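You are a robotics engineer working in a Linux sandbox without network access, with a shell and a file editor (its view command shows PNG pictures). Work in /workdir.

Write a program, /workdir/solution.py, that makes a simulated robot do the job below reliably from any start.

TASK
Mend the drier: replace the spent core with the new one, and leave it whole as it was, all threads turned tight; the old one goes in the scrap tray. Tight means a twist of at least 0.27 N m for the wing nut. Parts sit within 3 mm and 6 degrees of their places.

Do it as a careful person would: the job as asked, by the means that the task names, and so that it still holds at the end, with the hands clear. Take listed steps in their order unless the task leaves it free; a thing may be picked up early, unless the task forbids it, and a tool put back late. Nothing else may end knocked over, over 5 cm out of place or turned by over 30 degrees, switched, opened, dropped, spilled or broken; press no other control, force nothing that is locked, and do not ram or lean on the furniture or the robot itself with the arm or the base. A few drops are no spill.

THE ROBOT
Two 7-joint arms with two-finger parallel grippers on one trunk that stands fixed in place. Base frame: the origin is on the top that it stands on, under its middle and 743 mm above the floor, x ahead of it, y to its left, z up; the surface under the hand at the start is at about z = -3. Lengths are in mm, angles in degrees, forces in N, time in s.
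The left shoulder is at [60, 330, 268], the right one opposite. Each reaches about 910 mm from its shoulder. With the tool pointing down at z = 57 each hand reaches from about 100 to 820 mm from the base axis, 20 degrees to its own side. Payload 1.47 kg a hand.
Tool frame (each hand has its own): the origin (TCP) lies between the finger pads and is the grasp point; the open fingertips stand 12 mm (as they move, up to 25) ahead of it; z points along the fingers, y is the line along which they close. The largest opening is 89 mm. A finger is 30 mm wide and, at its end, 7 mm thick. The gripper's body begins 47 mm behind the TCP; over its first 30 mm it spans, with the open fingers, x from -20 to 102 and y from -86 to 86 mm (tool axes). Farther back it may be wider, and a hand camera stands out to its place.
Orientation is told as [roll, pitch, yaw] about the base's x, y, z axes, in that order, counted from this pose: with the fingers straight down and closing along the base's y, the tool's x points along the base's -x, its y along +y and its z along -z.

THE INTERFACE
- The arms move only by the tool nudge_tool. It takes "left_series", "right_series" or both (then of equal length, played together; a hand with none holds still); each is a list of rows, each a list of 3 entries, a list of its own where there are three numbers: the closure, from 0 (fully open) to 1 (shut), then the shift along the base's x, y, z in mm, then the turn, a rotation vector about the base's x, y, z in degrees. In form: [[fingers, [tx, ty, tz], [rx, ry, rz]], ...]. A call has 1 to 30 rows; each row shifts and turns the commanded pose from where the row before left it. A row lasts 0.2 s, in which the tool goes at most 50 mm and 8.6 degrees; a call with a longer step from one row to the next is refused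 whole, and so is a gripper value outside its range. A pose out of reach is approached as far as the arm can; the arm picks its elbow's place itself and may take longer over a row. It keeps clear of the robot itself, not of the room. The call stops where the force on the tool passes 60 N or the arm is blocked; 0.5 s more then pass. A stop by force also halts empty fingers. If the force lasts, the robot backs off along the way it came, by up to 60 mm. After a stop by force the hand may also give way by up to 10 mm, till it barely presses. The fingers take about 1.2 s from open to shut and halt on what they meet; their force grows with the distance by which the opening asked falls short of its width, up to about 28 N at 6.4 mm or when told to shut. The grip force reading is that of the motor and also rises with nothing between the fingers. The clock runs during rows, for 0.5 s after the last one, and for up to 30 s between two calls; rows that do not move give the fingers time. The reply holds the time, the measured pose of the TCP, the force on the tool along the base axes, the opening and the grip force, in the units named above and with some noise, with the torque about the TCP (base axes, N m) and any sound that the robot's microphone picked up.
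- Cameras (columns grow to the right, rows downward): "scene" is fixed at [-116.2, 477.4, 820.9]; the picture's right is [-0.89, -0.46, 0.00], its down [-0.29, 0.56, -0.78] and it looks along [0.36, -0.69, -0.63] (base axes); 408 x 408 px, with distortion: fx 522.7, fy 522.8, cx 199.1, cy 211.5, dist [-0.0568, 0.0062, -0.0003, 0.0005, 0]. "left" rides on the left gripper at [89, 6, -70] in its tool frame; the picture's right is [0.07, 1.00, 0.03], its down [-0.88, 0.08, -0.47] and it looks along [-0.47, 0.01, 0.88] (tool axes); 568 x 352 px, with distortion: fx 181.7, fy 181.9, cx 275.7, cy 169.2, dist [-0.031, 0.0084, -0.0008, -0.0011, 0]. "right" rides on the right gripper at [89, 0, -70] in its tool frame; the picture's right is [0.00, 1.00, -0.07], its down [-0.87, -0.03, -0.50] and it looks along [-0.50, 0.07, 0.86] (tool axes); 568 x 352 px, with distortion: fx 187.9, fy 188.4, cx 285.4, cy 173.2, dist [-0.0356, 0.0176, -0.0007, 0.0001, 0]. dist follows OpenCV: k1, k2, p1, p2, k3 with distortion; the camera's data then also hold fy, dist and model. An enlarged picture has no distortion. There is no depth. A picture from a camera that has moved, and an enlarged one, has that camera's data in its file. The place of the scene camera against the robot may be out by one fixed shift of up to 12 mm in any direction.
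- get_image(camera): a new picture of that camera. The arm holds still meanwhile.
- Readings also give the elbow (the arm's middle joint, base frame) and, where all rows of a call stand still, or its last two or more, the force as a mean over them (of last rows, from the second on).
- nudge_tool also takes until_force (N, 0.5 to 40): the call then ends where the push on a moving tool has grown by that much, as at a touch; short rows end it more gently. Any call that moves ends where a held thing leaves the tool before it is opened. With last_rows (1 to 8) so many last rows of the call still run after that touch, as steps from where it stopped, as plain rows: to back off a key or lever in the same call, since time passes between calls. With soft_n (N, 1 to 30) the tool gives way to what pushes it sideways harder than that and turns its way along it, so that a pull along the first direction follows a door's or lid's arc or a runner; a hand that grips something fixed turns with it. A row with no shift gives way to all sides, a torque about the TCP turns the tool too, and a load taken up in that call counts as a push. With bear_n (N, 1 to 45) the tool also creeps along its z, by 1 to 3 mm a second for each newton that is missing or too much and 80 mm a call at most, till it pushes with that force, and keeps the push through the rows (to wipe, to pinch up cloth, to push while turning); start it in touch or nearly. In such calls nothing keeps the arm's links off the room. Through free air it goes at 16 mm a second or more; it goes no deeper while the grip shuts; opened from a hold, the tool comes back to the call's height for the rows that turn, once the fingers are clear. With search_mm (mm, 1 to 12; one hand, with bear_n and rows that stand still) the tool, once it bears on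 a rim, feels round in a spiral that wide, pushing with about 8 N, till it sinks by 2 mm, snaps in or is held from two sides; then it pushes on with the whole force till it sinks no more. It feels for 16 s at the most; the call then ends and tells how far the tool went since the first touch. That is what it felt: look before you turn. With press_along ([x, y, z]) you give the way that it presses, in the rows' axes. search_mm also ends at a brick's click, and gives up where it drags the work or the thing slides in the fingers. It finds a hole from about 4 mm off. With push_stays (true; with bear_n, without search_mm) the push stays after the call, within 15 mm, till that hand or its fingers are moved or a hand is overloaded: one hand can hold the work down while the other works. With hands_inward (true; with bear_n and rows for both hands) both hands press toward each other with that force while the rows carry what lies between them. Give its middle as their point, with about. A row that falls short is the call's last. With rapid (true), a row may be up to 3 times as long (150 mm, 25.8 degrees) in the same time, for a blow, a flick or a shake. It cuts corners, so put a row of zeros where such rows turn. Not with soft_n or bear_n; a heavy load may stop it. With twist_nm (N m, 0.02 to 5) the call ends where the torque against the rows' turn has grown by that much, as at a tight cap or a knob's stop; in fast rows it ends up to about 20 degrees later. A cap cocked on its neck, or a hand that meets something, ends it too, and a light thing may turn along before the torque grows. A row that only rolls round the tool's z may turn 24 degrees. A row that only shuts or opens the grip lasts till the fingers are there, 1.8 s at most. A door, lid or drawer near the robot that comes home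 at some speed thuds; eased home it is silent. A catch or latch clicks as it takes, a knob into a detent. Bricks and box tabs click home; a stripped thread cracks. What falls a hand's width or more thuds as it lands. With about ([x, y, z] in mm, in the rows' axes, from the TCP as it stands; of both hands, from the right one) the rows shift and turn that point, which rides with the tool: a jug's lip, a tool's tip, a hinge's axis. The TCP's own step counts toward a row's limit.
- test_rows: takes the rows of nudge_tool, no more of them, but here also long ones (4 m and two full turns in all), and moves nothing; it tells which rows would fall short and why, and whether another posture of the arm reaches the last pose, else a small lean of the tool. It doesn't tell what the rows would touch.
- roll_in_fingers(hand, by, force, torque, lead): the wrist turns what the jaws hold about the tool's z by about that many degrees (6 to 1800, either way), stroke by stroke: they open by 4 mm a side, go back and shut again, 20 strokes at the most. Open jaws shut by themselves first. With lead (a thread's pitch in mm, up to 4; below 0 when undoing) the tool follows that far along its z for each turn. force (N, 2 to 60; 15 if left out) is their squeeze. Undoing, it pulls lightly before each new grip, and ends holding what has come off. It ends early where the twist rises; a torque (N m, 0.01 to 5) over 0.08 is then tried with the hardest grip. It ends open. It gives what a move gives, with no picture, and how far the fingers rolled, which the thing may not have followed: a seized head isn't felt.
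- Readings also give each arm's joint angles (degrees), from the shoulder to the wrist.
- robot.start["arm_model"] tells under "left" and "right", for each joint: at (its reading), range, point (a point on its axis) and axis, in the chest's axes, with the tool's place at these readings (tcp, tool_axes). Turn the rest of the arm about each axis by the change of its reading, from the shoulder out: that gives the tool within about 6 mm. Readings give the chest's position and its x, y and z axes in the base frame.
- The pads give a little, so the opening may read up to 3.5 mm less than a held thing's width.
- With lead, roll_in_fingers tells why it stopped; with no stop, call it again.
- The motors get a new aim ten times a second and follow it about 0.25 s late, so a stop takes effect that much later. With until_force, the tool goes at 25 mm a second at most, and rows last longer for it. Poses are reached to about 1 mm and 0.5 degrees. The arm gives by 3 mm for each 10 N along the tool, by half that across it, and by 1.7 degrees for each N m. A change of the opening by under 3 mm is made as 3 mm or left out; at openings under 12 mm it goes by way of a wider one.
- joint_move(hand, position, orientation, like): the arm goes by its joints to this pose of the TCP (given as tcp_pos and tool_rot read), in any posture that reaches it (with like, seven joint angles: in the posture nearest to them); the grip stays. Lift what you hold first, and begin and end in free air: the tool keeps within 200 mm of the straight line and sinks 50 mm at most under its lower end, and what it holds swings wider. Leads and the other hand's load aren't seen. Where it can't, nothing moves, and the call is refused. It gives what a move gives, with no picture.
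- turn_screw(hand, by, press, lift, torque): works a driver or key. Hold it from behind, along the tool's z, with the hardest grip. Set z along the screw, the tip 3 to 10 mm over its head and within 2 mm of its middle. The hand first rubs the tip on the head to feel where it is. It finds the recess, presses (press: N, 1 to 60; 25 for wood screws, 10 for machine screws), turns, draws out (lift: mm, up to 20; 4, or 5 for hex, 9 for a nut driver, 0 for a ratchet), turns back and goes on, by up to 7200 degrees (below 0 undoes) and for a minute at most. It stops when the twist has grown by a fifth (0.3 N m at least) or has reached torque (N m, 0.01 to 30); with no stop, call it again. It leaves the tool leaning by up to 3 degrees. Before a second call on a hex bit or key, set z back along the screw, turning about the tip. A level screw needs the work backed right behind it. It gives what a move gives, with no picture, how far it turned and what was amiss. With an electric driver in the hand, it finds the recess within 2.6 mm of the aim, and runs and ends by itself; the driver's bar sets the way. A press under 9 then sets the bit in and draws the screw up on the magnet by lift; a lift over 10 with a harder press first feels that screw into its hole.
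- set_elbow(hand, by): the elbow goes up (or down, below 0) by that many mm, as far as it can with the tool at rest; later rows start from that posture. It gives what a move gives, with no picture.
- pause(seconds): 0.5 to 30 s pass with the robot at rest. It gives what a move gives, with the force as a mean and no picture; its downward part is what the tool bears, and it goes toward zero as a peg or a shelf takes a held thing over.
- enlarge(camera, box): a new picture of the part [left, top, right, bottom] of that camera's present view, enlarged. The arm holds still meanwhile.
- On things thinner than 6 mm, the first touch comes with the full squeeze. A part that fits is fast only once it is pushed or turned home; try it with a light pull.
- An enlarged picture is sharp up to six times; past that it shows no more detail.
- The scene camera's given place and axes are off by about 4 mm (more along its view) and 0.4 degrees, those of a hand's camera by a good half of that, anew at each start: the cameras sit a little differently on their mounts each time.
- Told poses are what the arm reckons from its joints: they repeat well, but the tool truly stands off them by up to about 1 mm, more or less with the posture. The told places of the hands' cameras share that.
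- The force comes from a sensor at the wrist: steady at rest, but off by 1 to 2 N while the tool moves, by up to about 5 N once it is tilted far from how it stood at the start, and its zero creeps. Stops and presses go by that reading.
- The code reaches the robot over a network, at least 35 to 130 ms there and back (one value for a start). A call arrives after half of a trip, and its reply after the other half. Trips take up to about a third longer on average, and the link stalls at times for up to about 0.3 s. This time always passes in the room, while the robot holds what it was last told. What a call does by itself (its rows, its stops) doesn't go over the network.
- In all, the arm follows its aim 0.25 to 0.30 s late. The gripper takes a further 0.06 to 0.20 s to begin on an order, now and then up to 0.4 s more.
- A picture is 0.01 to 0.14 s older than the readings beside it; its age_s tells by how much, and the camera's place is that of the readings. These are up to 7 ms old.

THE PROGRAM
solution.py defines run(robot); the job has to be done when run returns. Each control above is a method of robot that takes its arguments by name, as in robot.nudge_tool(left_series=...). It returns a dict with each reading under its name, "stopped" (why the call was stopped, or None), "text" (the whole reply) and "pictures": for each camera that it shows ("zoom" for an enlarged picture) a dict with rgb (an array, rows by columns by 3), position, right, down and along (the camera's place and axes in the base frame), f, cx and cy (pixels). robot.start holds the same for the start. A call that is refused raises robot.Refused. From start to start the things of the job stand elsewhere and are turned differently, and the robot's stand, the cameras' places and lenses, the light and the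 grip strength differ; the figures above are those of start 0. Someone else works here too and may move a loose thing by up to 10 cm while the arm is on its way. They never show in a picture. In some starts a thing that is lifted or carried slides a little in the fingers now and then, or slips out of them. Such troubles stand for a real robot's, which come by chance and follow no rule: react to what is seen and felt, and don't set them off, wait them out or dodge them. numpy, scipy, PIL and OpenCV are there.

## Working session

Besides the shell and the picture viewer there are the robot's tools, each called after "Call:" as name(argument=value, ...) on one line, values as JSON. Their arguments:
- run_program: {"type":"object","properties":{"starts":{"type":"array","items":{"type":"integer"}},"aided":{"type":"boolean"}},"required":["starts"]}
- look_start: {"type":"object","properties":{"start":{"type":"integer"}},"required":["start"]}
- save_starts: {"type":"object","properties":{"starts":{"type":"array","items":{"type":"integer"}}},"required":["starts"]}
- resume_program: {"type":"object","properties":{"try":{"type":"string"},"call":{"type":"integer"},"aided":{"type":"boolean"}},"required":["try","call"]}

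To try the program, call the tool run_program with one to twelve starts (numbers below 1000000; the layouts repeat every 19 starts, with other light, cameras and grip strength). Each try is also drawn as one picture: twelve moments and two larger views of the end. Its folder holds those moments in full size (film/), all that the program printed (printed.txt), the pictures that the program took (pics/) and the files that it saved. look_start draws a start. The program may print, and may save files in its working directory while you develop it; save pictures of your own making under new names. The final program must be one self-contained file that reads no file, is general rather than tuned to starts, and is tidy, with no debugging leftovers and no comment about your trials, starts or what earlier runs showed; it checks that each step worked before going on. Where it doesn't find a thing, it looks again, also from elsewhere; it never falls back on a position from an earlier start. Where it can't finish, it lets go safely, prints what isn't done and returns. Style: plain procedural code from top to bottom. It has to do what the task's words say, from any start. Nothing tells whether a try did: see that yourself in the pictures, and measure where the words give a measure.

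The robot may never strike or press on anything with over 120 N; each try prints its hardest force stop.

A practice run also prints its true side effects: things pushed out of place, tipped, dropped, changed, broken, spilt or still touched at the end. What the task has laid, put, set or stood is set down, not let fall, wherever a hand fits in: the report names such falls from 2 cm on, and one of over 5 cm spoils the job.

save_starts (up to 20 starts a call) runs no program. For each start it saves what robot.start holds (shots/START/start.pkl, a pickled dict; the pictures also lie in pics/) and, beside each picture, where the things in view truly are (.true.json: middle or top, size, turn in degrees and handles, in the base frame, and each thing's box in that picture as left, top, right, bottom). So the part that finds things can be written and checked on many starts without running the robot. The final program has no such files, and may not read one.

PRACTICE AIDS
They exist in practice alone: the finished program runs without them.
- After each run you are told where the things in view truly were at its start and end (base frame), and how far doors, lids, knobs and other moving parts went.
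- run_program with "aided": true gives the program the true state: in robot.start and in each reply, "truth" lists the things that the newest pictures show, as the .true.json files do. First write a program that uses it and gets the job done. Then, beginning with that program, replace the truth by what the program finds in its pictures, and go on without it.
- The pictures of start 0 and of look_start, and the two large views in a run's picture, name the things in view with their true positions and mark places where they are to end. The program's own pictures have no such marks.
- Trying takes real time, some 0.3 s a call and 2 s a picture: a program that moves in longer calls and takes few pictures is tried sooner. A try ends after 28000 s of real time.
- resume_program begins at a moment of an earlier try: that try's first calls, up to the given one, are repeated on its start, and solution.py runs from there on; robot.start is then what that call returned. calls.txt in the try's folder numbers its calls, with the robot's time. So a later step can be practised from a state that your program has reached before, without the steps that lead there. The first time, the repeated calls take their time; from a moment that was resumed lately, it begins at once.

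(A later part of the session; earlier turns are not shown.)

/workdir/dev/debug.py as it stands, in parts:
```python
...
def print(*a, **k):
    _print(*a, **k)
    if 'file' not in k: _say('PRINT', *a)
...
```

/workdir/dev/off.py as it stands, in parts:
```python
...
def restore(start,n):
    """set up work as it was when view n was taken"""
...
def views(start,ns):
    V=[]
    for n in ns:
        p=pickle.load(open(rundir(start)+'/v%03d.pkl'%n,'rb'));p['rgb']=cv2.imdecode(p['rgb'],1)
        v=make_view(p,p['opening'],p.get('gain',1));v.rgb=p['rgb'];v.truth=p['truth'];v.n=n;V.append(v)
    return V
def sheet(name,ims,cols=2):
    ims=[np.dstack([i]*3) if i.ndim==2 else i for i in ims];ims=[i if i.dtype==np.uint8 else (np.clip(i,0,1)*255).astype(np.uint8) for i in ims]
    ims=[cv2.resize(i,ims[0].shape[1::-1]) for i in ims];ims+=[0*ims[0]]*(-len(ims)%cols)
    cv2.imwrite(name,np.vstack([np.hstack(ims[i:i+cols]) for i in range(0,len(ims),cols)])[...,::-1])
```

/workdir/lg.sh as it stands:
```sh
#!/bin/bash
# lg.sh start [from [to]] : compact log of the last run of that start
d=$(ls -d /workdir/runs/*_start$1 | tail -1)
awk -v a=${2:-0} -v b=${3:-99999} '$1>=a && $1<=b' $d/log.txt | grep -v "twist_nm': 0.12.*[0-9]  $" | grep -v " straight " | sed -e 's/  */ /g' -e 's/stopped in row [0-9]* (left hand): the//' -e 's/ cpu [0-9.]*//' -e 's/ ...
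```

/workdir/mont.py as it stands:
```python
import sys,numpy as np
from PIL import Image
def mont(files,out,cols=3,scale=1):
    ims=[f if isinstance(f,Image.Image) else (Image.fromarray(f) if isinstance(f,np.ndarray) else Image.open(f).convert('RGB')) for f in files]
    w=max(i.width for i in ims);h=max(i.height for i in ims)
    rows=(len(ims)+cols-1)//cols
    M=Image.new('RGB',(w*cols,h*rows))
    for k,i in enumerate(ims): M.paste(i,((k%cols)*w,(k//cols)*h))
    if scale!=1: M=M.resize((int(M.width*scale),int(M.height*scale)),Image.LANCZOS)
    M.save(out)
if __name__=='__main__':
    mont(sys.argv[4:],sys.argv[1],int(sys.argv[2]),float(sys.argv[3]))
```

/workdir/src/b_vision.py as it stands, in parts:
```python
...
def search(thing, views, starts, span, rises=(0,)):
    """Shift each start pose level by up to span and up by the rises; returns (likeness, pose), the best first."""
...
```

```bash
cd /workdir && W=230 ./lg.sh 4 415 930
```

```text
 415.3 DROP ('spring plate', 1, 'across', 0.2) [284. -44.1 172.3]
 424.1 PRINT Mishap: the spring plate has slipped.
 433.7 identify -> 0.28 shell [356.2 295.3 63.7] foot -9.6 yaw 100.1 tilt 0.2 | true [356, 296, 62] foot -9.0 yaw -80.0 tilt 0 v43-44 q 0.89 l 0.31 c269
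 443.2 identify -> 0.32 scrap tray [228.7 128.8 9.4] foot -8.0 yaw 50.4 tilt 0.0 | true [228, 129, 9] foot -9.0 yaw -40.0 tilt 0 v46-47 q 0.81 l 0.39 c278
 453.3 identify -> 0.3 new core [450.3 45.2 31.4] foot -10.2 yaw 4.0 tilt 0.2 | true [450, 45, 33] foot -9.0 yaw 167.0 tilt 0 v49-50 q 0.77 l 0.38 c286
 463.1 identify -> 0.21 spent core [335.6 -52.8 72.4] foot 30.8 yaw 94.6 tilt 0.4 | true [335, -53, 74] foot 33.0 yaw -86.0 tilt 0 v51-52 q 0.79 l 0.27 c293
 471.7 identify -> 0.32 wing nut [190. -110.1 3.5] foot -9.2 yaw -120.1 tilt 0.4 | true [190, -110, 4] foot -9.0 yaw 60.0 tilt 0 v54-55 q 0.88 l 0.36 c302
 481.1 identify -> 0.33 wing nut [415.9 144.9 3.8] foot -8.8 yaw -99.9 tilt 0.2 | true [415, 145, 4] foot -9.0 yaw -100.0 tilt 0 v57-58 q 0.93 l 0.36 c310
 521.6 x left hand would fall short: row 2 (row 2: the arm is stretched; short by 29.0 mm and 4.0 degrees; no clear posture reaches the las
 521.6 x left hand would fall short: row 7, 8, 9 (row 7: the arm is stretched; short by 6.0 mm and 14.0 degrees; no clear posture reaches t
 528.4 x left hand would fall short: row 4, 5 (row 4: the arm is stretched; short by 6.0 mm and 7.0 degrees; no clear posture reaches the l
 531.6 identify -> 0.0 spring plate [474. -180. 10.5] foot 18.0 yaw -100.0 tilt 119.0 | true [47, -108, 11] foot -23.0 yaw 84.0 tilt 118 v63-64 q 0.29 l 0.09 c351
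 539.7 identify -> 0.0 spring plate [84. -250. 10.5] foot 18.0 yaw 180.0 tilt 119.0 | true [47, -108, 11] foot -23.0 yaw 84.0 tilt 118 v65-66 q 0.23 l 0.07 c357
 554.0 identify -> 0.12 spring plate [452.3 45.7 79.2] foot 63.8 yaw 57.9 tilt 5.0 | true [47, -108, 11] foot -23.0 yaw 84.0 tilt 118 v67-68 q 0.71 l 0.34 c365
 563.0 identify -> 0.0 spring plate [452.3 45.7 79.2] foot 63.8 yaw 57.9 tilt 5.0 | true [47, -108, 11] foot -23.0 yaw 84.0 tilt 118 v69-70 q 0.42 l 0.16 c372
 563.0 identify -> 0.08 spring plate [451.4 45.9 78.2] foot 62.7 yaw 57.7 tilt 2.1 | true [47, -108, 11] foot -23.0 yaw 84.0 tilt 118 v69-70 q 0.48 l 0.24 c372
 563.0 hunt -> True spring plate [451.4 45.9 78.2] foot 62.7 yaw 57.7 tilt 2.1 | true [47, -108, 11] foot -23.0 yaw 84.0 tilt 118 v59-70 c372
 567.2 identify -> 0.0 shell [356.2 295.3 63.7] foot -9.6 yaw 100.1 tilt 0.2 | true [356, 296, 62] foot -9.0 yaw -80.0 tilt 0 v71-71 q 0.29 l 0.00 c375
 569.9 still_there -> False spring plate [451.4 45.9 78.2] foot 62.7 yaw 57.7 tilt 2.1 | true [47, -108, 11] foot -23.0 yaw 84.0 tilt 118 v72-72 q 0.44 l 0.13 c377
 569.9 PRINT Mishap: the spring plate is not where it was.
 579.1 identify -> 0.27 shell [356.6 295.4 63.7] foot -9.6 yaw 100.1 tilt 0.1 | true [356, 296, 62] foot -9.0 yaw -80.0 tilt 0 v73-74 q 0.90 l 0.30 c385
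 588.3 identify -> 0.35 scrap tray [228.5 128.8 8.6] foot -8.9 yaw 50.4 tilt 0.0 | true [228, 129, 9] foot -9.0 yaw -40.0 tilt 0 v76-77 q 0.84 l 0.42 c394
 596.6 identify -> 0.19 spent core [335.4 -52.8 72.3] foot 30.7 yaw 94.6 tilt 0.3 | true [335, -53, 74] foot 33.0 yaw -86.0 tilt 0 v78-79 q 0.74 l 0.25 c400
 602.8 identify -> 0.0 spring plate [451.4 45.9 78.2] foot 62.7 yaw 57.7 tilt 2.1 | true [47, -108, 11] foot -23.0 yaw 84.0 tilt 118 v80-81 q 0.47 l 0.17 c406
 602.8 identify -> 0.1 spring plate [452.8 43.9 71. ] foot 86.4 yaw 5.4 tilt 177.2 | true [47, -108, 11] foot -23.0 yaw 84.0 tilt 118 v80-81 q 0.48 l 0.21 c406
 615.2 identify -> 0.33 wing nut [189.8 -110.4 3.8] foot -8.9 yaw -120.0 tilt 0.1 | true [190, -110, 4] foot -9.0 yaw 60.0 tilt 0 v83-84 q 0.92 l 0.36 c415
 623.6 identify -> 0.31 wing nut [415.7 145.1 3.7] foot -9.0 yaw -99.9 tilt 0.0 | true [415, 145, 4] foot -9.0 yaw -100.0 tilt 0 v86-87 q 0.87 l 0.36 c423
 631.8 still_there -> True spring plate [453.4 43.8 71. ] foot 86.4 yaw 5.0 tilt 177.2 | true [47, -108, 11] foot -23.0 yaw 84.0 tilt 118 v89-89 q 0.57 l 0.23 c428
 637.7 pick -> None spring plate [453.4 43.8 71. ] foot 86.4 yaw 5.0 tilt 177.2 | true [47, -108, 11] foot -23.0 yaw 84.0 tilt 118 v88-89 c432
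 637.7 tool [453.7 43.6 83.8] yaw 155 lean [-0. -0.1] wrist 8 w 52.8
 647.8 MOVED new core [[450.0, 45.0, 33.0]] [478.0, 188.0, 25.0] 139.0 79
 647.8 look_in_hand -> True spring plate [490. 221. 30.7] foot 33.3 yaw -27.8 tilt 99.6 | true [47, -108, 11] foot -23.0 yaw 84.0 tilt 118 v91-91 grip [-11.3 -1. 1.9] [22.1 0.5] q 0.39 l 0.12 c436
 651.5 . {'until_force': 5} [495.2, 231.0, 30.0] 95.1 F [-3.2, 0.8, 0.9] Tz 0.44 w 52.8 the force on the tool changed by as much 
 651.5 lower_onto -> None spring plate [490. 220. 10.5] foot 18.0 yaw -49.1 tilt 119.0 | true [47, -108, 11] foot -23.0 yaw 84.0 tilt 118 v90-91 c437
 651.5 tool [495.2 231. 30. ] yaw 82 lean [-53.4 23.7] wrist -138 w 52.8
 661.6 MOVED new core [[477.0, 188.0, 24.0]] [481.0, 187.0, 17.0] 163.0 90
 664.8 identify -> 0.0 new core [450.3 45.2 31.7] foot -9.8 yaw 4.0 tilt 0.2 | true [481, 187, 17] foot -18.0 yaw 163.0 tilt 90 v92-93 q 0.07 l 0.00 c447
 664.8 identify -> 0.0 new core [450.3 45.2 31.7] foot -9.8 yaw 4.0 tilt 0.2 | true [481, 187, 17] foot -18.0 yaw 163.0 tilt 90 v92-93 q 0.10 l 0.01 c447
 673.3 identify -> 0.0 spring plate [490. 220. 10.5] foot 18.0 yaw -49.1 tilt 119.0 | true [47, -108, 11] foot -23.0 yaw 84.0 tilt 118 v95-96 q 0.32 l 0.07 c455
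 673.3 identify -> 0.0 spring plate [490. 220. 10.5] foot 18.0 yaw -49.1 tilt 119.0 | true [47, -108, 11] foot -23.0 yaw 84.0 tilt 118 v95-96 q 0.42 l 0.10 c455
 697.2 identify -> 0.21 new core [481.1 187.2 12.6] foot 13.0 yaw 161.6 tilt 90.5 | true [481, 187, 17] foot -18.0 yaw 163.0 tilt 90 v101-102 q 0.60 l 0.35 c470
 704.0 identify -> 0.23 new core [481.4 186.7 16.8] foot 16.6 yaw 163.2 tilt 89.6 | true [481, 187, 17] foot -18.0 yaw 163.0 tilt 90 v103-104 q 0.69 l 0.34 c476
 704.0 hunt -> True new core [481.4 186.7 16.8] foot 16.6 yaw 163.2 tilt 89.6 | true [481, 187, 17] foot -18.0 yaw 163.0 tilt 90 v97-104 c476
 750.2 identify -> 0.0 spring plate [106. 250. 10.5] foot 18.0 yaw 0.0 tilt 119.0 | true [47, -108, 11] foot -23.0 yaw 84.0 tilt 118 v109-110 q 0.35 l 0.13 c496
 757.0 identify -> 0.0 spring plate [378. 24. 5.7] foot 21.2 yaw 0.0 tilt 180.0 | true [47, -108, 11] foot -23.0 yaw 84.0 tilt 118 v111-112 q 0.28 l 0.09 c502
 769.6 identify -> 0.0 spring plate [564. -114. 10.5] foot 18.0 yaw 180.0 tilt 119.0 | true [47, -108, 11] foot -23.0 yaw 84.0 tilt 118 v113-114 q 0.17 l 0.10 c512
 776.3 identify -> 0.0 spring plate [299.7 20.7 12. ] foot -1.4 yaw -100.0 tilt 30.0 | true [47, -108, 11] foot -23.0 yaw 84.0 tilt 118 v115-116 q 0.28 l 0.08 c518
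 776.3 identify -> 0.0 spring plate [106. 250. 10.5] foot 18.0 yaw 0.0 tilt 119.0 | true [47, -108, 11] foot -23.0 yaw 84.0 tilt 118 v109-110 q 0.44 l 0.12 c518
 776.3 identify -> 0.0 spring plate [378. 24. 5.7] foot 21.2 yaw 0.0 tilt 180.0 | true [47, -108, 11] foot -23.0 yaw 84.0 tilt 118 v111-112 q 0.33 l 0.11 c518
 776.3 identify -> 0.0 spring plate [564. -114. 10.5] foot 18.0 yaw 180.0 tilt 119.0 | true [47, -108, 11] foot -23.0 yaw 84.0 tilt 118 v113-114 q 0.32 l 0.10 c518
 776.3 identify -> 0.0 spring plate [299.7 20.7 12. ] foot -1.4 yaw -100.0 tilt 30.0 | true [47, -108, 11] foot -23.0 yaw 84.0 tilt 118 v115-116 q 0.48 l 0.09 c518
 776.3 hunt -> False spring plate [299.7 20.7 12. ] foot -1.4 yaw -100.0 tilt 30.0 | true [47, -108, 11] foot -23.0 yaw 84.0 tilt 118 v105-116 c518
 836.2 x left hand would fall short: row 7 (row 7: the arm is stretched; short by 5.0 mm and 34.0 degrees; no clear posture reaches the las
 844.5 x left hand would fall short: row 5 (row 5: the arm is stretched; short by 4.0 mm and 21.0 degrees; no clear posture reaches the las
 849.4 identify -> 0.0 spring plate [446. -354. 10.5] foot 18.0 yaw -90.0 tilt 119.0 | true [47, -108, 11] foot -23.0 yaw 84.0 tilt 118 v121-122 q 0.20 l 0.15 c561
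 853.3 x left hand would fall short: row 4 (row 4: the arm is stretched; short by 20.0 mm and 23.0 degrees; no clear posture reaches the la
 860.4 x left hand would fall short: row 5 (row 5: the arm is stretched; short by 20.0 mm and 31.0 degrees; no clear posture reaches the la
 863.5 identify -> 0.0 spring plate [470. -204. 10.5] foot 18.0 yaw -90.0 tilt 119.0 | true [47, -108, 11] foot -23.0 yaw 84.0 tilt 118 v123-124 q 0.31 l 0.09 c593
 877.1 identify -> 0.0 spring plate [154. -318. 10.5] foot 18.0 yaw 90.0 tilt 119.0 | true [47, -108, 11] foot -23.0 yaw 84.0 tilt 118 v125-126 q 0.25 l 0.05 c604
 886.5 identify -> 0.0 spring plate [46. -110. 10.5] foot 18.0 yaw 150.0 tilt 119.0 | true [47, -108, 11] foot -23.0 yaw 84.0 tilt 118 v127-128 q 0.50 l 0.15 c611
 886.5 identify -> 0.0 spring plate [446. -354. 10.5] foot 18.0 yaw -90.0 tilt 119.0 | true [47, -108, 11] foot -23.0 yaw 84.0 tilt 118 v121-122 q 0.41 l 0.16 c611
 886.5 identify -> 0.08 spring plate [490.6 -193.3 35.7] foot 35.4 yaw 83.1 tilt 89.1 | true [47, -108, 11] foot -23.0 yaw 84.0 tilt 118 v123-124 q 0.41 l 0.20 c611
 907.5 x left hand would fall short: row 4 (row 4: the arm is stretched; short by 37.0 mm and 22.0 degrees; no clear posture reaches the la
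 920.7 x left hand would fall short: row 4 (row 4: the arm is stretched; short by 39.0 mm and 23.0 degrees; no clear posture reaches the la
 925.7 identify -> 0.0 spring plate [490.6 -193.3 35.7] foot 35.4 yaw 83.1 tilt 89.1 | true [47, -108, 11] foot -23.0 yaw 84.0 tilt 118 v129-130 q 0.24 l 0.05 c645
 925.7 identify -> 0.0 spring plate [490.6 -193.3 35.7] foot 35.4 yaw 83.1 tilt 89.1 | true [47, -108, 11] foot -23.0 yaw 84.0 tilt 118 v129-130 q 0.36 l 0.13 c645
 925.7 identify -> 0.0 spring plate [154. -318. 10.5] foot 18.0 yaw 90.0 tilt 119.0 | true [47, -108, 11] foot -23.0 yaw 84.0 tilt 118 v125-126 q 0.43 l 0.17 c645
 925.7 identify -> 0.0 spring plate [46. -110. 10.5] foot 18.0 yaw 150.0 tilt 119.0 | true [47, -108, 11] foot -23.0 yaw 84.0 tilt 118 v127-128 q 0.47 l 0.16 c645
 925.7 hunt -> False spring plate [46. -110. 10.5] foot 18.0 yaw 150.0 tilt 119.0 | true [47, -108, 11] foot -23.0 yaw 84.0 tilt 118 v117-130 c645
```

```bash
cd /workdir && W=230 ./lg.sh 14 340 570; grep -n "" runs/035_start5/calls.txt | sed -n 192,200p | cut -c1-260; grep -n "" runs/035_start5/calls.txt | sed -n 232,246p | cut -c1-260
```

```text
 347.4 DROP ('wing nut', 2, 'across', 0.25) [229.5 -20.5 216.7]
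 356.7 PRINT Mishap: the wing nut has slipped.
 365.6 identify -> 0.3 shell [252.7 -95.8 109.6] foot 37.2 yaw 88.2 tilt 0.1 | true [254, -97, 108] foot 38.0 yaw -92.0 tilt 0 v29-30 q 0.92 l 0.33 c206
 373.9 identify -> 0.34 scrap tray [260.8 139.9 12.4] foot -4.2 yaw 73.9 tilt 0.0 | true [262, 139, 14] foot -3.0 yaw -106.0 tilt 0 v31-32 q 0.84 l 0.40 c213
 386.1 identify -> 0.29 new core [99. -40.7 36.2] foot -4.9 yaw 0.7 tilt 0.9 | true [100, -42, 38] foot -3.0 yaw 151.0 tilt 0 v34-35 q 0.81 l 0.36 c222
 400.1 identify -> 0.36 wing nut [429.9 69.9 8.9] foot -3.6 yaw 60.4 tilt 0.3 | true [431, 69, 9] foot -3.0 yaw -120.0 tilt 0 v37-39 q 0.92 l 0.39 c233
 445.4 identify -> 0.18 wing nut [204.9 17.1 5.1] foot 4.2 yaw 72.3 tilt 86.1 | true [206, 15, 5] foot -3.0 yaw 73.0 tilt 90 v44-45 q 0.66 l 0.28 c248
 459.5 identify -> 0.24 wing nut [204.9 16.3 5. ] foot 5.1 yaw 73.3 tilt 90.5 | true [206, 15, 5] foot -3.0 yaw 73.0 tilt 90 v47-48 q 0.71 l 0.33 c256
 459.5 hunt -> True wing nut [204.9 16.3 5. ] foot 5.1 yaw 73.3 tilt 90.5 | true [206, 15, 5] foot -3.0 yaw 73.0 tilt 90 v40-48 c256
 476.6 still_there -> True wing nut [205.1 16.5 5. ] foot 5.1 yaw 73.0 tilt 90.5 | true [206, 15, 5] foot -3.0 yaw 73.0 tilt 90 v51-51 q 0.75 l 0.25 c263
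 480.5 . {'until_force': 7} [206.4, 14.9, 28.7] -17.4 F [-2.0, 0.8, 2.9] Tz -0.02 w 58.0 the force on the tool changed by as much 
 480.5 PRINT Mishap: something is in the way of the wing nut.
 494.0 identify -> 0.27 shell [252.6 -95.7 109.3] foot 36.9 yaw 88.3 tilt 0.2 | true [254, -97, 108] foot 38.0 yaw -92.0 tilt 0 v52-53 q 0.88 l 0.31 c275
 505.1 identify -> 0.33 scrap tray [260.8 139.8 12.9] foot -3.7 yaw 74.0 tilt 0.0 | true [262, 139, 14] foot -3.0 yaw -106.0 tilt 0 v54-55 q 0.82 l 0.40 c283
 516.0 identify -> 0.27 new core [98.7 -40.7 36.1] foot -5.0 yaw 0.3 tilt 1.2 | true [100, -42, 38] foot -3.0 yaw 151.0 tilt 0 v57-58 q 0.80 l 0.34 c292
 530.3 identify -> 0.35 wing nut [429.9 69.7 9.3] foot -3.2 yaw 60.5 tilt 0.4 | true [431, 69, 9] foot -3.0 yaw -120.0 tilt 0 v60-62 q 0.91 l 0.38 c303
 545.6 identify -> 0.24 wing nut [205. 16.3 5.2] foot 5.4 yaw 73.3 tilt 90.6 | true [206, 15, 5] foot -3.0 yaw 73.0 tilt 90 v64-65 q 0.71 l 0.34 c312
 561.1 still_there -> True wing nut [205.2 16.6 5.2] foot 5.4 yaw 73.0 tilt 90.6 | true [206, 15, 5] foot -3.0 yaw 73.0 tilt 90 v68-68 q 0.76 l 0.26 c319
 564.4 . {'until_force': 7} [207.0, 15.7, 28.7] -17.1 F [-0.2, 0.3, 3.0] Tz 0.04 w 58.0 the force on the tool changed by as much 
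 564.4 PRINT Mishap: something is in the way of the wing nut.
192:192 328.5 s nudge_tool
193:193 330.3 s nudge_tool
194:194 332.3 s nudge_tool
195:195 333.7 s nudge_tool
196:196 334.3 s test_rows
197:197 335.7 s nudge_tool
198:198 337.5 s nudge_tool
199:199 337.6 s enlarge
200:200 337.8 s test_rows
232:232 378.6 s nudge_tool
233:233 380.1 s nudge_tool
234:234 381.9 s nudge_tool
235:235 382.7 s nudge_tool
236:236 384.7 s nudge_tool
237:237 387.0 s nudge_tool
238:238 388.6 s nudge_tool
239:239 389.8 s nudge_tool
240:240 390.2 s test_rows
241:241 391.7 s nudge_tool
242:242 393.3 s nudge_tool
243:243 393.4 s enlarge
244:244 393.6 s test_rows
245:245 396.6 s nudge_tool
246:246 396.7 s enlarge
```

```bash
cd /workdir && cat > /tmp/a.py <<'E'
exec(open('dev/off.py').read())
restore('035_start14',51)
V=views('035_start14',[47,48,50,51])
restore('035_start4',128)
W=views('035_start4',[127,128,67,68])
sheet('/tmp/a.png',[v.rgb for v in V+W],2)
E
python3 /tmp/a.py; W=210 ./lg.sh 5 416 700 | grep -v "identify" | head -30
```

```text
 438.4 straddle -> (180, np.float64(2.8562560384183655)) wing nut [280.7 -97.2 171.9] foot 159.1 yaw -117.1 tilt 0.0 | true [282, -98, 172] foot 159.0 yaw -117.0 tilt 0 c280
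 441.8 . {} [280.2, -97.0, 198.6] 173.3 F [1.6, -0.9, -0.9] Tz -0.01 w 5.2 the held thing left the tool; the comman 
 443.0 PRINT Mishap: a wing nut does not come off.
 490.7 straddle -> (180, np.float64(113.25817663601609)) wing nut [280.8 -97.2 172.2] foot 159.3 yaw 173.3 tilt 0.0 | true [282, -98, 172] foot 159.0 yaw -7.0 tilt 0 c322
 508.8 look_in_hand -> True wing nut [415.4 84.9 26.4] foot 13.5 yaw 80.2 tilt 0.1 | true [416, 86, 26] foot 13.0 yaw -100.0 tilt 0 v75-75 grip [0.2 -0. 39.6] [-0.1 0.2] q 0.76 l 0.12 c333
 513.1 . {'until_force': 5} [416.2, 84.9, 30.4] -99.9 F [1.0, 0.0, 0.3] Tz -0.01 w 5.2 the force on the tool changed by as much 
 513.1 lower_onto -> None wing nut [415. 85. 3.9] foot -9.0 yaw 80.0 tilt 0.0 | true [416, 86, 26] foot 13.0 yaw -100.0 tilt 0 v74-75 c334
 513.1 tool [416.2 84.9 30.4] yaw -100 lean [0.1 -0. ] wrist 114 w 5.2
 514.3 take_nut_off -> None wing nut [415. 85. 3.9] foot -9.0 yaw 80.0 tilt 0.0 | true [416, 86, 26] foot 13.0 yaw -100.0 tilt 0 v74-75 c335
 531.2 straddle -> (180, np.float64(17.603155098398247)) wing nut [273. 25.4 166.2] foot 153.3 yaw 77.6 tilt 0.0 | true [274, 25, 166] foot 154.0 yaw -102.0 tilt 0 c348
 612.3 look_in_hand -> True wing nut [146.3 70.9 24.3] foot 11.4 yaw 59.9 tilt 0.2 | true [147, 70, 25] foot 12.0 yaw -120.0 tilt 0 v80-80 grip [0.2 -0.1 40. ] [0. 0.2] q 0.74 l 0.11 c392
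 616.1 . {'until_force': 5} [146.1, 69.8, 30.9] -120.0 F [1.5, -0.3, 0.5] Tz 0.01 w 5.2 the force on the tool changed by as much 
 616.1 lower_onto -> None wing nut [145. 70. 3.9] foot -9.0 yaw 60.0 tilt 0.0 | true [147, 70, 25] foot 12.0 yaw -120.0 tilt 0 v79-80 c393
 616.1 tool [146.1 69.8 30.9] yaw -120 lean [0.1 -0.2] wrist 121 w 5.2
 617.6 take_nut_off -> None wing nut [145. 70. 3.9] foot -9.0 yaw 60.0 tilt 0.0 | true [147, 70, 25] foot 12.0 yaw -120.0 tilt 0 v79-80 c394
 632.4 still_there -> True shell [277. -35.9 108.2] foot 33.6 yaw 93.7 tilt 0.1 | true [278, -36, 106] foot 34.0 yaw -86.0 tilt 0 v84-84 q 0.78 l 0.20 c407
 637.6 pick -> None shell [277. -35.9 108.2] foot 33.6 yaw 93.7 tilt 0.1 | true [278, -36, 106] foot 34.0 yaw -86.0 tilt 0 v83-84 c410
 637.6 tool [277.2 -36. 179. ] yaw -176 lean [-0.1 -0.1] wrist 64 w 23.3
 644.6 DROP ('shell', 1, 'across', 0.3) [392.8 16.8 262.4]
 653.5 PRINT Mishap: the shell has slipped.
 658.7 MOVED scrap tray [[304.0, 218.0, 9.0]] [291.0, 251.0, 9.0] -77.0 0
```

View /tmp/a.png

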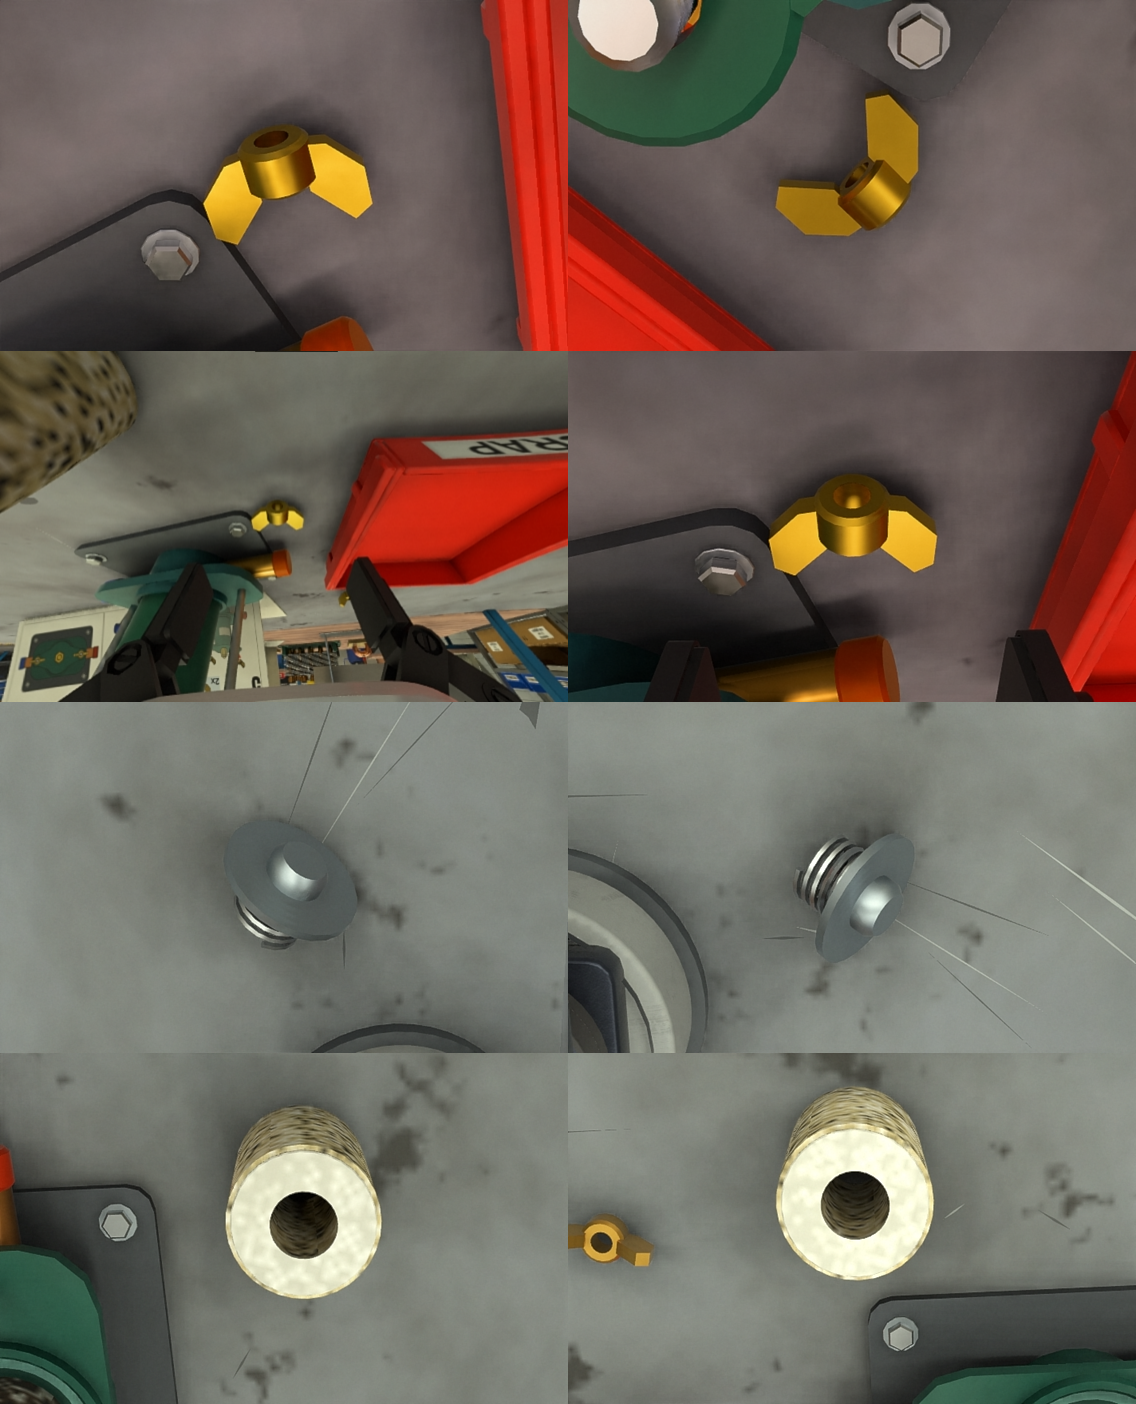

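```bash
cd /workdir && cat > dev/sc.py <<'E'
import re,glob,numpy as np,collections,sys
R=collections.defaultdict(list)
for f in sorted(glob.glob('runs/0[23]*/log.txt')):
    for l in open(f):
        m=re.search(r'identify -> ([\d.]+) (.+?) \[(.*?)\] foot (\S+) yaw (\S+) tilt (\S+) \| true \[(.*?)\] foot \S+ yaw \S+ tilt (\S+) v(\d+)-(\d+)\s+q (\S+) l (\S+)',l)
        if not m or m[9]==m[10]: continue
        a=np.array(m[3].split(),float);b=np.array(m[7].split(','),float)
        R[m[2]].append((f.split('/')[1],int(m[9]),int(m[10]),float(m[1]),np.linalg.norm((a-b)[:2]),float(m[8]),float(m[11]),float(m[12]),float(m[6]),a,b))
if __name__=='__main__':
  for n,L in R.items():
    t=np.array([x[6]*x[7] for x in L if x[4]<8 and x[5]<10]);tf=np.array([x[6]*x[7] for x in L if x[4]<8 and x[5]>=10 and (x[3]>0 or abs(x[8]-x[5])<20)]);f=np.array([x[6]*x[7] for x in L if x[4]>60])
    P=lambda a,q:np.round(np.percentile(a,q),2) if len(a) else None
    print(n,'upright',len(t),P(t,[0,2,10,50]),'fallen',len(tf),P(tf,[0,5,10,25,50]),'false',len(f),P(f,[50,90,97,100]))
  for x in R['spring plate']:
    if (x[4]<12 and x[6]*x[7]<0.14) or (x[4]>40 and x[6]*x[7]>0.06): print(x[:4],'%.0f'%x[4],x[5:9],x[9])
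E
python3 dev/sc.py; ls runs | sed 's/_.*//' | uniq -c | tr '\n' ' '; du -sh runs; df -h . | tail -1
```

```text
wing nut upright 1201 [0.04 0.22 0.27 0.33] fallen 96 [0.1  0.18 0.2  0.23 0.25] false 15 [0.24 0.34 0.35 0.35]
shell upright 432 [0.12 0.16 0.2  0.26] fallen 26 [0.03 0.03 0.04 0.17 0.18] false 63 [0.02 0.05 0.26 0.29]
scrap tray upright 300 [0.1  0.19 0.23 0.32] fallen 0 None false 0 None
new core upright 258 [0.1  0.2  0.23 0.27] fallen 51 [0.18 0.19 0.2  0.21 0.23] false 23 [0.   0.19 0.28 0.29]
spring plate upright 322 [0.   0.17 0.27 0.3 ] fallen 95 [0.04 0.07 0.08 0.09 0.11] false 224 [0.03 0.12 0.18 0.24]
spent core upright 294 [0.02 0.04 0.17 0.28] fallen 52 [0.08 0.12 0.12 0.15 0.21] false 43 [0.01 0.28 0.33 0.34]
('020_start12', 88, 89, 0.0) 309 (0.0, 0.5, 0.22, 121.0) [ 462.  -148.    14.4]
('020_start12', 90, 91, 0.0) 324 (0.0, 0.47, 0.21, 121.0) [ 452.  -182.    14.4]
('020_start12', 96, 97, 0.0) 303 (0.0, 0.43, 0.14, 121.0) [ 476.  -120.    14.4]
('020_start12', 98, 99, 0.09) 365 (0.0, 0.55, 0.16, 90.9) [ 473.6 -218.6   19.1]
('020_start12', 100, 101, 0.0) 378 (0.0, 0.37, 0.21, 121.0) [ 426.  -272.    14.4]
('020_start12', 109, 110, 0.11) 363 (0.0, 0.58, 0.2, 89.3) [ 475.2 -214.5   19.6]
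('020_start12', 116, 117, 0.0) 363 (0.0, 0.39, 0.17, 89.3) [ 475.2 -214.5   19.6]
('020_start12', 111, 112, 0.0) 305 (0.0, 0.49, 0.18, 121.0) [ 472.  -128.    14.4]
('020_start12', 122, 123, 0.15) 225 (0.0, 0.5, 0.3, 173.8) [445.3  15.8  76.2]
('020_start12', 124, 125, 0.13) 226 (0.0, 0.54, 0.25, 176.8) [445.6  14.7  70.6]
('020_start12', 124, 125, 0.15) 225 (0.0, 0.57, 0.27, 179.4) [444.8  15.2  68.8]
('020_start12', 159, 160, 0.17) 279 (0.0, 0.61, 0.28, 176.5) [492.7 114.9  71.6]
('020_start12', 161, 162, 0.14) 279 (0.0, 0.54, 0.25, 177.9) [492.5 113.3  70.3]
('020_start12', 161, 162, 0.14) 279 (0.0, 0.54, 0.25, 177.9) [492.5 113.3  70.3]
('020_start14', 95, 96, 0.0) 2 (0.0, 0.15, -0.0, 0.7) [251.7 -96.8 126.2]
('020_start14', 95, 96, 0.0) 2 (0.0, 0.22, 0.09, 0.7) [251.7 -96.8 126.2]
('020_start14', 111, 112, 0.0) 454 (119.0, 0.71, 0.09, 121.0) [  76. -260.   15.]
('020_start14', 121, 122, 0.0) 478 (119.0, 0.52, 0.12, 121.0) [ 52. 250.  15.]
('020_start14', 121, 122, 0.0) 478 (119.0, 0.48, 0.15, 121.0) [ 52. 250.  15.]
('020_start14', 125, 126, 0.0) 432 (119.0, 0.59, 0.11, 121.0) [ 108. -268.   15.]
('020_start14', 135, 136, 0.0) 450 (119.0, 0.5, 0.14, 121.0) [  84. -266.   15.]
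('020_start14', 135, 136, 0.09) 465 (119.0, 0.78, 0.15, 110.8) [  79.1 -284.5   15.9]
('020_start14', 141, 142, 0.0) 475 (119.0, 0.43, 0.14, 121.0) [ 54. 248.  15.]
('020_start14', 141, 142, 0.0) 475 (119.0, 0.49, 0.14, 121.0) [ 54. 248.  15.]
('020_start14', 143, 144, 0.0) 449 (119.0, 0.44, 0.17, 121.0) [ 84. 246.  15.]
('020_start14', 151, 152, 0.0) 449 (119.0, 0.7, 0.09, 121.0) [114. 284.  15.]
('020_start14', 151, 152, 0.0) 449 (119.0, 0.4, 0.18, 121.0) [114. 284.  15.]
('020_start4', 63, 64, 0.0) 315 (118.0, 0.47, 0.14, 121.0) [ 470.  -192.    10.2]
('020_start4', 73, 74, 0.0) 248 (118.0, 0.38, 0.18, 121.0) [ 132.  -322.    10.2]
('020_start4', 85, 86, 0.0) 375 (118.0, 0.34, 0.18, 121.0) [ 484.  -292.    10.2]
('020_start4', 83, 84, 0.0) 315 (118.0, 0.46, 0.16, 121.0) [ 472.  -186.    10.2]
('020_start4', 85, 86, 0.0) 375 (118.0, 0.47, 0.16, 121.0) [ 484.  -292.    10.2]
('020_start4', 93, 94, 0.16) 302 (118.0, 0.63, 0.25, 175.6) [452.2  45.3  72.3]
('020_start4', 95, 96, 0.17) 301 (118.0, 0.61, 0.28, 178.4) [450.2  45.3  67.2]
('020_start4', 111, 112, 0.13) 2 (118.0, 0.68, 0.19, 118.2) [176.5 -80.   10. ]
('020_start4', 113, 114, 0.12) 2 (118.0, 0.57, 0.21, 118.2) [176.5 -79.8  11.9]
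('020_start4', 113, 114, 0.12) 2 (118.0, 0.57, 0.21, 118.2) [176.5 -79.8  11.9]
('020_start4', 119, 120, 0.12) 2 (118.0, 0.61, 0.2, 117.8) [129.9 -35.5  11. ]
('020_start4', 119, 120, 0.12) 2 (118.0, 0.61, 0.2, 117.8) [129.9 -35.5  11. ]
('020_start4', 125, 126, 0.09) 2 (118.0, 0.45, 0.19, 117.8) [131.  -35.4   9.5]
('020_start4', 125, 126, 0.0) 2 (118.0, 0.45, 0.19, 117.8) [131.  -35.4   9.5]
('020_start4', 143, 144, 0.0) 1 (118.0, 0.42, 0.18, 121.0) [130.  -35.   10.1]
('020_start4', 143, 144, 0.0) 1 (118.0, 0.42, 0.18, 121.0) [130.  -35.   10.1]
('020_start4', 149, 150, 0.11) 251 (118.0, 0.8, 0.14, 94.1) [  67.4 -278.    15.2]
('020_start4', 163, 164, 0.11) 1 (118.0, 0.55, 0.2, 122.2) [129.7 -36.   10.1]
('020_start4', 165, 166, 0.09) 2 (118.0, 0.42, 0.2, 123.0) [130.3 -36.2  10.8]
('020_start4', 165, 166, 0.09) 2 (118.0, 0.42, 0.2, 123.0) [130.3 -36.2  10.8]
('020_start4', 171, 172, 0.14) 2 (118.0, 0.6, 0.23, 117.7) [128.4 -34.6  11.2]
('020_start4', 171, 172, 0.13) 2 (118.0, 0.6, 0.23, 117.7) [128.4 -34.6  11.2]
('020_start4', 177, 178, 0.09) 1 (118.0, 0.55, 0.17, 117.7) [131.  -35.7  11.3]
('020_start4', 177, 178, 0.09) 1 (118.0, 0.54, 0.17, 117.7) [130.9 -35.7  11.3]
('020_start4', 183, 184, 0.11) 1 (118.0, 0.59, 0.19, 117.2) [131.  -36.   11.3]
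('020_start4', 183, 184, 0.11) 1 (118.0, 0.59, 0.19, 117.1) [131.  -36.   11.3]
('020_start4', 193, 194, 0.12) 1 (118.0, 0.56, 0.2, 117.7) [130.8 -36.   11.6]
('020_start4', 193, 194, 0.12) 1 (118.0, 0.56, 0.2, 117.7) [130.8 -36.   11.6]
('020_start4', 223, 224, 0.1) 1 (118.0, 0.54, 0.18, 117.7) [130.6 -35.9  11.2]
('020_start4', 223, 224, 0.1) 1 (118.0, 0.54, 0.18, 117.7) [130.6 -35.9  11.2]
('020_start4', 245, 246, 0.11) 1 (118.0, 0.58, 0.18, 117.2) [130.8 -35.8  11.4]
('020_start4', 245, 246, 0.11) 1 (118.0, 0.58, 0.18, 117.2) [130.8 -35.8  11.4]
('020_start4', 263, 264, 0.08) 2 (118.0, 0.45, 0.18, 117.1) [130.9 -34.7  10.5]
('020_start4', 263, 264, 0.08) 2 (118.0, 0.45, 0.18, 117.1) [130.9 -34.7  10.5]
('020_start4', 273, 274, 0.12) 1 (118.0, 0.55, 0.22, 117.7) [130.1 -34.9  11.4]
('020_start4', 273, 274, 0.12) 1 (118.0, 0.55, 0.22, 117.7) [130.1 -34.9  11.4]
('020_start4', 291, 292, 0.1) 2 (118.0, 0.55, 0.18, 117.8) [131.5 -35.3  11. ]
('020_start4', 291, 292, 0.1) 2 (118.0, 0.55, 0.18, 117.8) [131.5 -35.3  11. ]
('020_start4', 297, 298, 0.09) 2 (118.0, 0.48, 0.18, 116.7) [131.2 -35.8  10.4]
('020_start4', 297, 298, 0.09) 2 (118.0, 0.48, 0.18, 116.7) [131.2 -35.7  10.4]
('020_start4', 307, 308, 0.11) 2 (118.0, 0.56, 0.19, 116.9) [130.5 -36.5  11.8]
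('020_start4', 307, 308, 0.11) 2 (118.0, 0.56, 0.19, 116.9) [130.5 -36.5  11.8]
('020_start4', 329, 330, 0.12) 2 (118.0, 0.57, 0.21, 116.9) [130.6 -36.3  11.2]
('020_start4', 329, 330, 0.12) 2 (118.0, 0.57, 0.21, 116.9) [130.6 -36.3  11.2]
('020_start4', 351, 352, 0.12) 2 (118.0, 0.58, 0.2, 117.6) [130.6 -36.4  11.2]
('020_start4', 351, 352, 0.12) 2 (118.0, 0.58, 0.2, 117.6) [130.6 -36.4  11.2]
('020_start4', 373, 374, 0.11) 2 (118.0, 0.59, 0.19, 117.1) [130.8 -36.4  11.5]
('020_start4', 373, 374, 0.11) 2 (118.0, 0.59, 0.19, 117.1) [130.8 -36.4  11.5]
('020_start4', 395, 396, 0.1) 2 (118.0, 0.58, 0.17, 117.2) [130.8 -36.6  11.3]
('020_start4', 395, 396, 0.1) 2 (118.0, 0.58, 0.17, 117.2) [130.8 -36.6  11.3]
('020_start4', 417, 418, 0.11) 2 (118.0, 0.55, 0.19, 117.6) [130.5 -36.6  11.5]
('020_start4', 417, 418, 0.11) 2 (118.0, 0.55, 0.19, 117.6) [130.5 -36.6  11.5]
('020_start4', 435, 436, 0.0) 0 (118.0, 0.43, 0.19, 121.0) [130.  -35.   10.2]
('020_start4', 435, 436, 0.09) 2 (118.0, 0.49, 0.18, 116.6) [132.3 -35.1   9.8]
('020_start4', 445, 446, 0.12) 2 (118.0, 0.57, 0.21, 117.1) [131.6 -35.7  11.4]
('020_start4', 445, 446, 0.12) 2 (118.0, 0.57, 0.21, 117.7) [131.5 -35.6  11.2]
('020_start4', 463, 464, 0.11) 1 (118.0, 0.57, 0.19, 117.7) [130.8 -35.   11.1]
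('020_start4', 463, 464, 0.11) 1 (118.0, 0.59, 0.19, 117.2) [130.9 -35.   11.3]
('020_start4', 473, 474, 0.13) 1 (118.0, 0.58, 0.22, 117.1) [130.9 -34.8  11.5]
('020_start4', 473, 474, 0.13) 1 (118.0, 0.58, 0.22, 117.1) [130.9 -34.8  11.5]
('020_start4', 495, 496, 0.1) 1 (118.0, 0.57, 0.18, 117.0) [130.7 -35.2  11.4]
('020_start4', 495, 496, 0.1) 1 (118.0, 0.57, 0.18, 117.0) [130.7 -35.2  11.4]
('022_start11', 72, 73, 0.12) 1 (118.0, 0.6, 0.19, 118.0) [385.9  -4.9  10.1]
('022_start11', 72, 73, 0.12) 1 (118.0, 0.6, 0.19, 118.0) [385.9  -4.9  10.1]
('022_start11', 78, 79, 0.08) 1 (118.0, 0.46, 0.18, 120.2) [380.6  -2.5   7.9]
('022_start11', 78, 79, 0.08) 1 (118.0, 0.46, 0.18, 120.2) [380.6  -2.5   7.9]
('022_start11', 92, 93, 0.09) 1 (118.0, 0.47, 0.19, 120.9) [380.2  -2.    8.9]
('022_start11', 92, 93, 0.09) 1 (118.0, 0.47, 0.19, 120.9) [380.2  -2.    8.9]
('022_start11', 110, 111, 0.1) 1 (118.0, 0.46, 0.21, 117.6) [383.6  -5.1   9. ]
('022_start11', 110, 111, 0.1) 1 (118.0, 0.46, 0.21, 117.6) [383.6  -5.1   9. ]
('022_start11', 131, 132, 0.0) 5 (180.0, 0.24, 0.1, 119.0) [385.   -5.    9.4]
('022_start11', 143, 144, 0.12) 2 (118.0, 0.57, 0.21, 117.7) [474.8 161.7   8.9]
('022_start11', 143, 144, 0.12) 2 (118.0, 0.57, 0.21, 117.7) [474.8 161.7   8.9]
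('022_start11', 150, 151, 0.0) 2 (118.0, 0.39, 0.19, 119.0) [475.  220.    9.3]
('022_start11', 150, 151, 0.0) 2 (118.0, 0.39, 0.19, 119.0) [475.  220.    9.3]
('022_start11', 158, 159, 0.13) 1 (118.0, 0.55, 0.24, 117.1) [474.3 219.1   8.8]
('022_start11', 158, 159, 0.13) 1 (118.0, 0.55, 0.24, 117.1) [474.3 219.1   8.8]
('022_start11', 165, 166, 0.08) 5 (0.0, 0.4, 0.21, 27.3) [478.7 222.3   3.2]
('022_start20', 127, 128, 0.09) 225 (118.0, 0.62, 0.28, 1.0) [167.4 -75.6 128.9]
('022_start20', 129, 130, 0.0) 225 (118.0, 0.39, 0.18, 1.0) [167.4 -75.6 128.9]
('022_start20', 129, 130, 0.0) 225 (118.0, 0.39, 0.18, 1.0) [167.4 -75.6 128.9]
('022_start20', 135, 136, 0.0) 1 (118.0, 0.64, 0.12, 119.0) [360.   42.   18.3]
('022_start20', 127, 128, 0.0) 225 (118.0, 0.62, 0.28, 0.0) [167.3 -75.3 129.3]
('022_start20', 135, 136, 0.0) 1 (118.0, 0.48, 0.09, 119.0) [360.   42.   18.3]
('022_start20', 141, 142, 0.1) 228 (118.0, 0.63, 0.28, 2.1) [164.9 -76.  128.5]
('022_start20', 143, 144, 0.0) 228 (118.0, 0.34, 0.18, 2.1) [164.9 -76.  128.5]
('022_start20', 143, 144, 0.0) 228 (118.0, 0.41, 0.2, 2.1) [164.9 -76.  128.5]
('022_start20', 141, 142, 0.0) 225 (118.0, 0.67, 0.28, 0.0) [167.3 -75.3 129.3]
('022_start20', 155, 156, 0.09) 225 (118.0, 0.65, 0.29, 0.5) [167.8 -75.4 129.2]
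('022_start20', 157, 158, 0.09) 226 (118.0, 0.46, 0.2, 1.2) [166.4 -75.2 126.1]
('022_start20', 157, 158, 0.0) 226 (118.0, 0.46, 0.2, 1.2) [166.4 -75.2 126.1]
('022_start20', 155, 156, 0.0) 225 (118.0, 0.69, 0.29, 0.0) [167.3 -75.3 129.3]
('022_start20', 163, 164, 0.0) 360 (118.0, 0.43, 0.24, 119.0) [ 328.  -316.    18.3]
('022_start20', 185, 186, 0.09) 225 (118.0, 0.59, 0.29, 1.7) [167.9 -75.3 129.9]
('022_start20', 187, 188, 0.08) 226 (118.0, 0.46, 0.18, 1.1) [166.5 -75.2 126.6]
('022_start20', 187, 188, 0.0) 226 (118.0, 0.46, 0.18, 1.1) [166.5 -75.2 126.6]
('022_start20', 185, 186, 0.0) 225 (118.0, 0.7, 0.28, 0.0) [167.3 -75.3 129.3]
('035_start11', 72, 73, 0.09) 3 (118.0, 0.44, 0.2, 121.1) [459.1 282.7  14.7]
('035_start11', 72, 73, 0.14) 1 (118.0, 0.58, 0.24, 118.9) [455.5 282.8  10.1]
('035_start11', 79, 80, 0.0) 8 (0.0, 0.35, 0.2, 30.0) [460.  280.    7.7]
('035_start12', 61, 62, 0.0) 410 (118.0, 0.54, 0.17, 119.0) [ 480.  -106.    15.9]
('035_start12', 65, 66, 0.0) 402 (118.0, 0.37, 0.21, 119.0) [ 454.  -186.    15.9]
('035_start12', 67, 68, 0.0) 407 (118.0, 0.36, 0.26, 119.0) [ 434.  -244.    15.9]
('035_start12', 79, 80, 0.15) 378 (118.0, 0.5, 0.3, 175.7) [443.9  13.3  77.9]
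('035_start12', 81, 82, 0.0) 378 (118.0, 0.43, 0.21, 175.7) [443.9  13.3  77.9]
('035_start12', 81, 82, 0.08) 379 (118.0, 0.5, 0.25, 2.2) [445.2  13.2  81. ]
('035_start12', 91, 92, 0.08) 378 (118.0, 0.43, 0.19, 3.6) [444.   14.8  77.3]
('035_start12', 91, 92, 0.0) 378 (118.0, 0.43, 0.19, 3.6) [444.   14.8  77.3]
('035_start12', 103, 104, 0.22) 379 (118.0, 0.64, 0.34, 179.1) [444.7  15.1  71.3]
('035_start12', 105, 106, 0.18) 378 (118.0, 0.61, 0.3, 179.3) [444.5  14.5  69. ]
('035_start12', 131, 132, 0.13) 1 (118.0, 0.52, 0.24, 118.3) [ 73.1 -58.3  17.2]
('035_start12', 146, 147, 0.0) 2 (0.0, 0.35, 0.19, 30.0) [475.   25.   14.2]
('035_start4', 67, 68, 0.12) 433 (118.0, 0.71, 0.34, 5.0) [452.3  45.7  79.2]
('035_start4', 69, 70, 0.0) 433 (118.0, 0.42, 0.16, 5.0) [452.3  45.7  79.2]
('035_start4', 69, 70, 0.08) 433 (118.0, 0.48, 0.24, 2.1) [451.4  45.9  78.2]
('035_start4', 80, 81, 0.0) 433 (118.0, 0.47, 0.17, 2.1) [451.4  45.9  78.2]
('035_start4', 80, 81, 0.1) 433 (118.0, 0.48, 0.21, 177.2) [452.8  43.9  71. ]
('035_start4', 127, 128, 0.0) 2 (118.0, 0.5, 0.15, 119.0) [  46.  -110.    10.5]
('035_start4', 121, 122, 0.0) 469 (118.0, 0.41, 0.16, 119.0) [ 446.  -354.    10.5]
('035_start4', 123, 124, 0.08) 452 (118.0, 0.41, 0.2, 89.1) [ 490.6 -193.3   35.7]
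('035_start4', 125, 126, 0.0) 236 (118.0, 0.43, 0.17, 119.0) [ 154.  -318.    10.5]
('035_start4', 127, 128, 0.0) 2 (118.0, 0.47, 0.16, 119.0) [  46.  -110.    10.5]
('035_start4', 135, 136, 0.09) 2 (118.0, 0.57, 0.16, 118.3) [  46.8 -110.    10.3]
('035_start4', 137, 138, 0.0) 2 (118.0, 0.42, 0.17, 118.3) [  46.8 -110.    10.7]
('035_start4', 137, 138, 0.0) 2 (118.0, 0.42, 0.17, 118.3) [  46.8 -110.    10.7]
('035_start4', 135, 136, 0.0) 2 (118.0, 0.49, 0.15, 119.0) [  46.  -110.    10.5]
('035_start4', 149, 150, 0.0) 436 (118.0, 0.47, 0.16, 119.0) [ 478.  -176.    10.5]
('035_start4', 161, 162, 0.0) 496 (118.0, 0.52, 0.12, 119.0) [448.  184.   10.5]
('035_start4', 163, 164, 0.08) 276 (118.0, 0.37, 0.22, 88.4) [276.2  46.1  21.9]
      1 002       1 003       1 004       1 005       1 006       1 007       1 008       4 010       1 011      12 012      10 013       1 014       4 015       1 016       4 017      12 018      12 019      12 020      12 021      12 022      12 023      12 024      12 025       1 026       1 027       1 028       1 029       1 030       1 031       1 032       1 033       1 034      12 035 9.7G	runs
/dev/vda        252G   12G   70G  14% /
```

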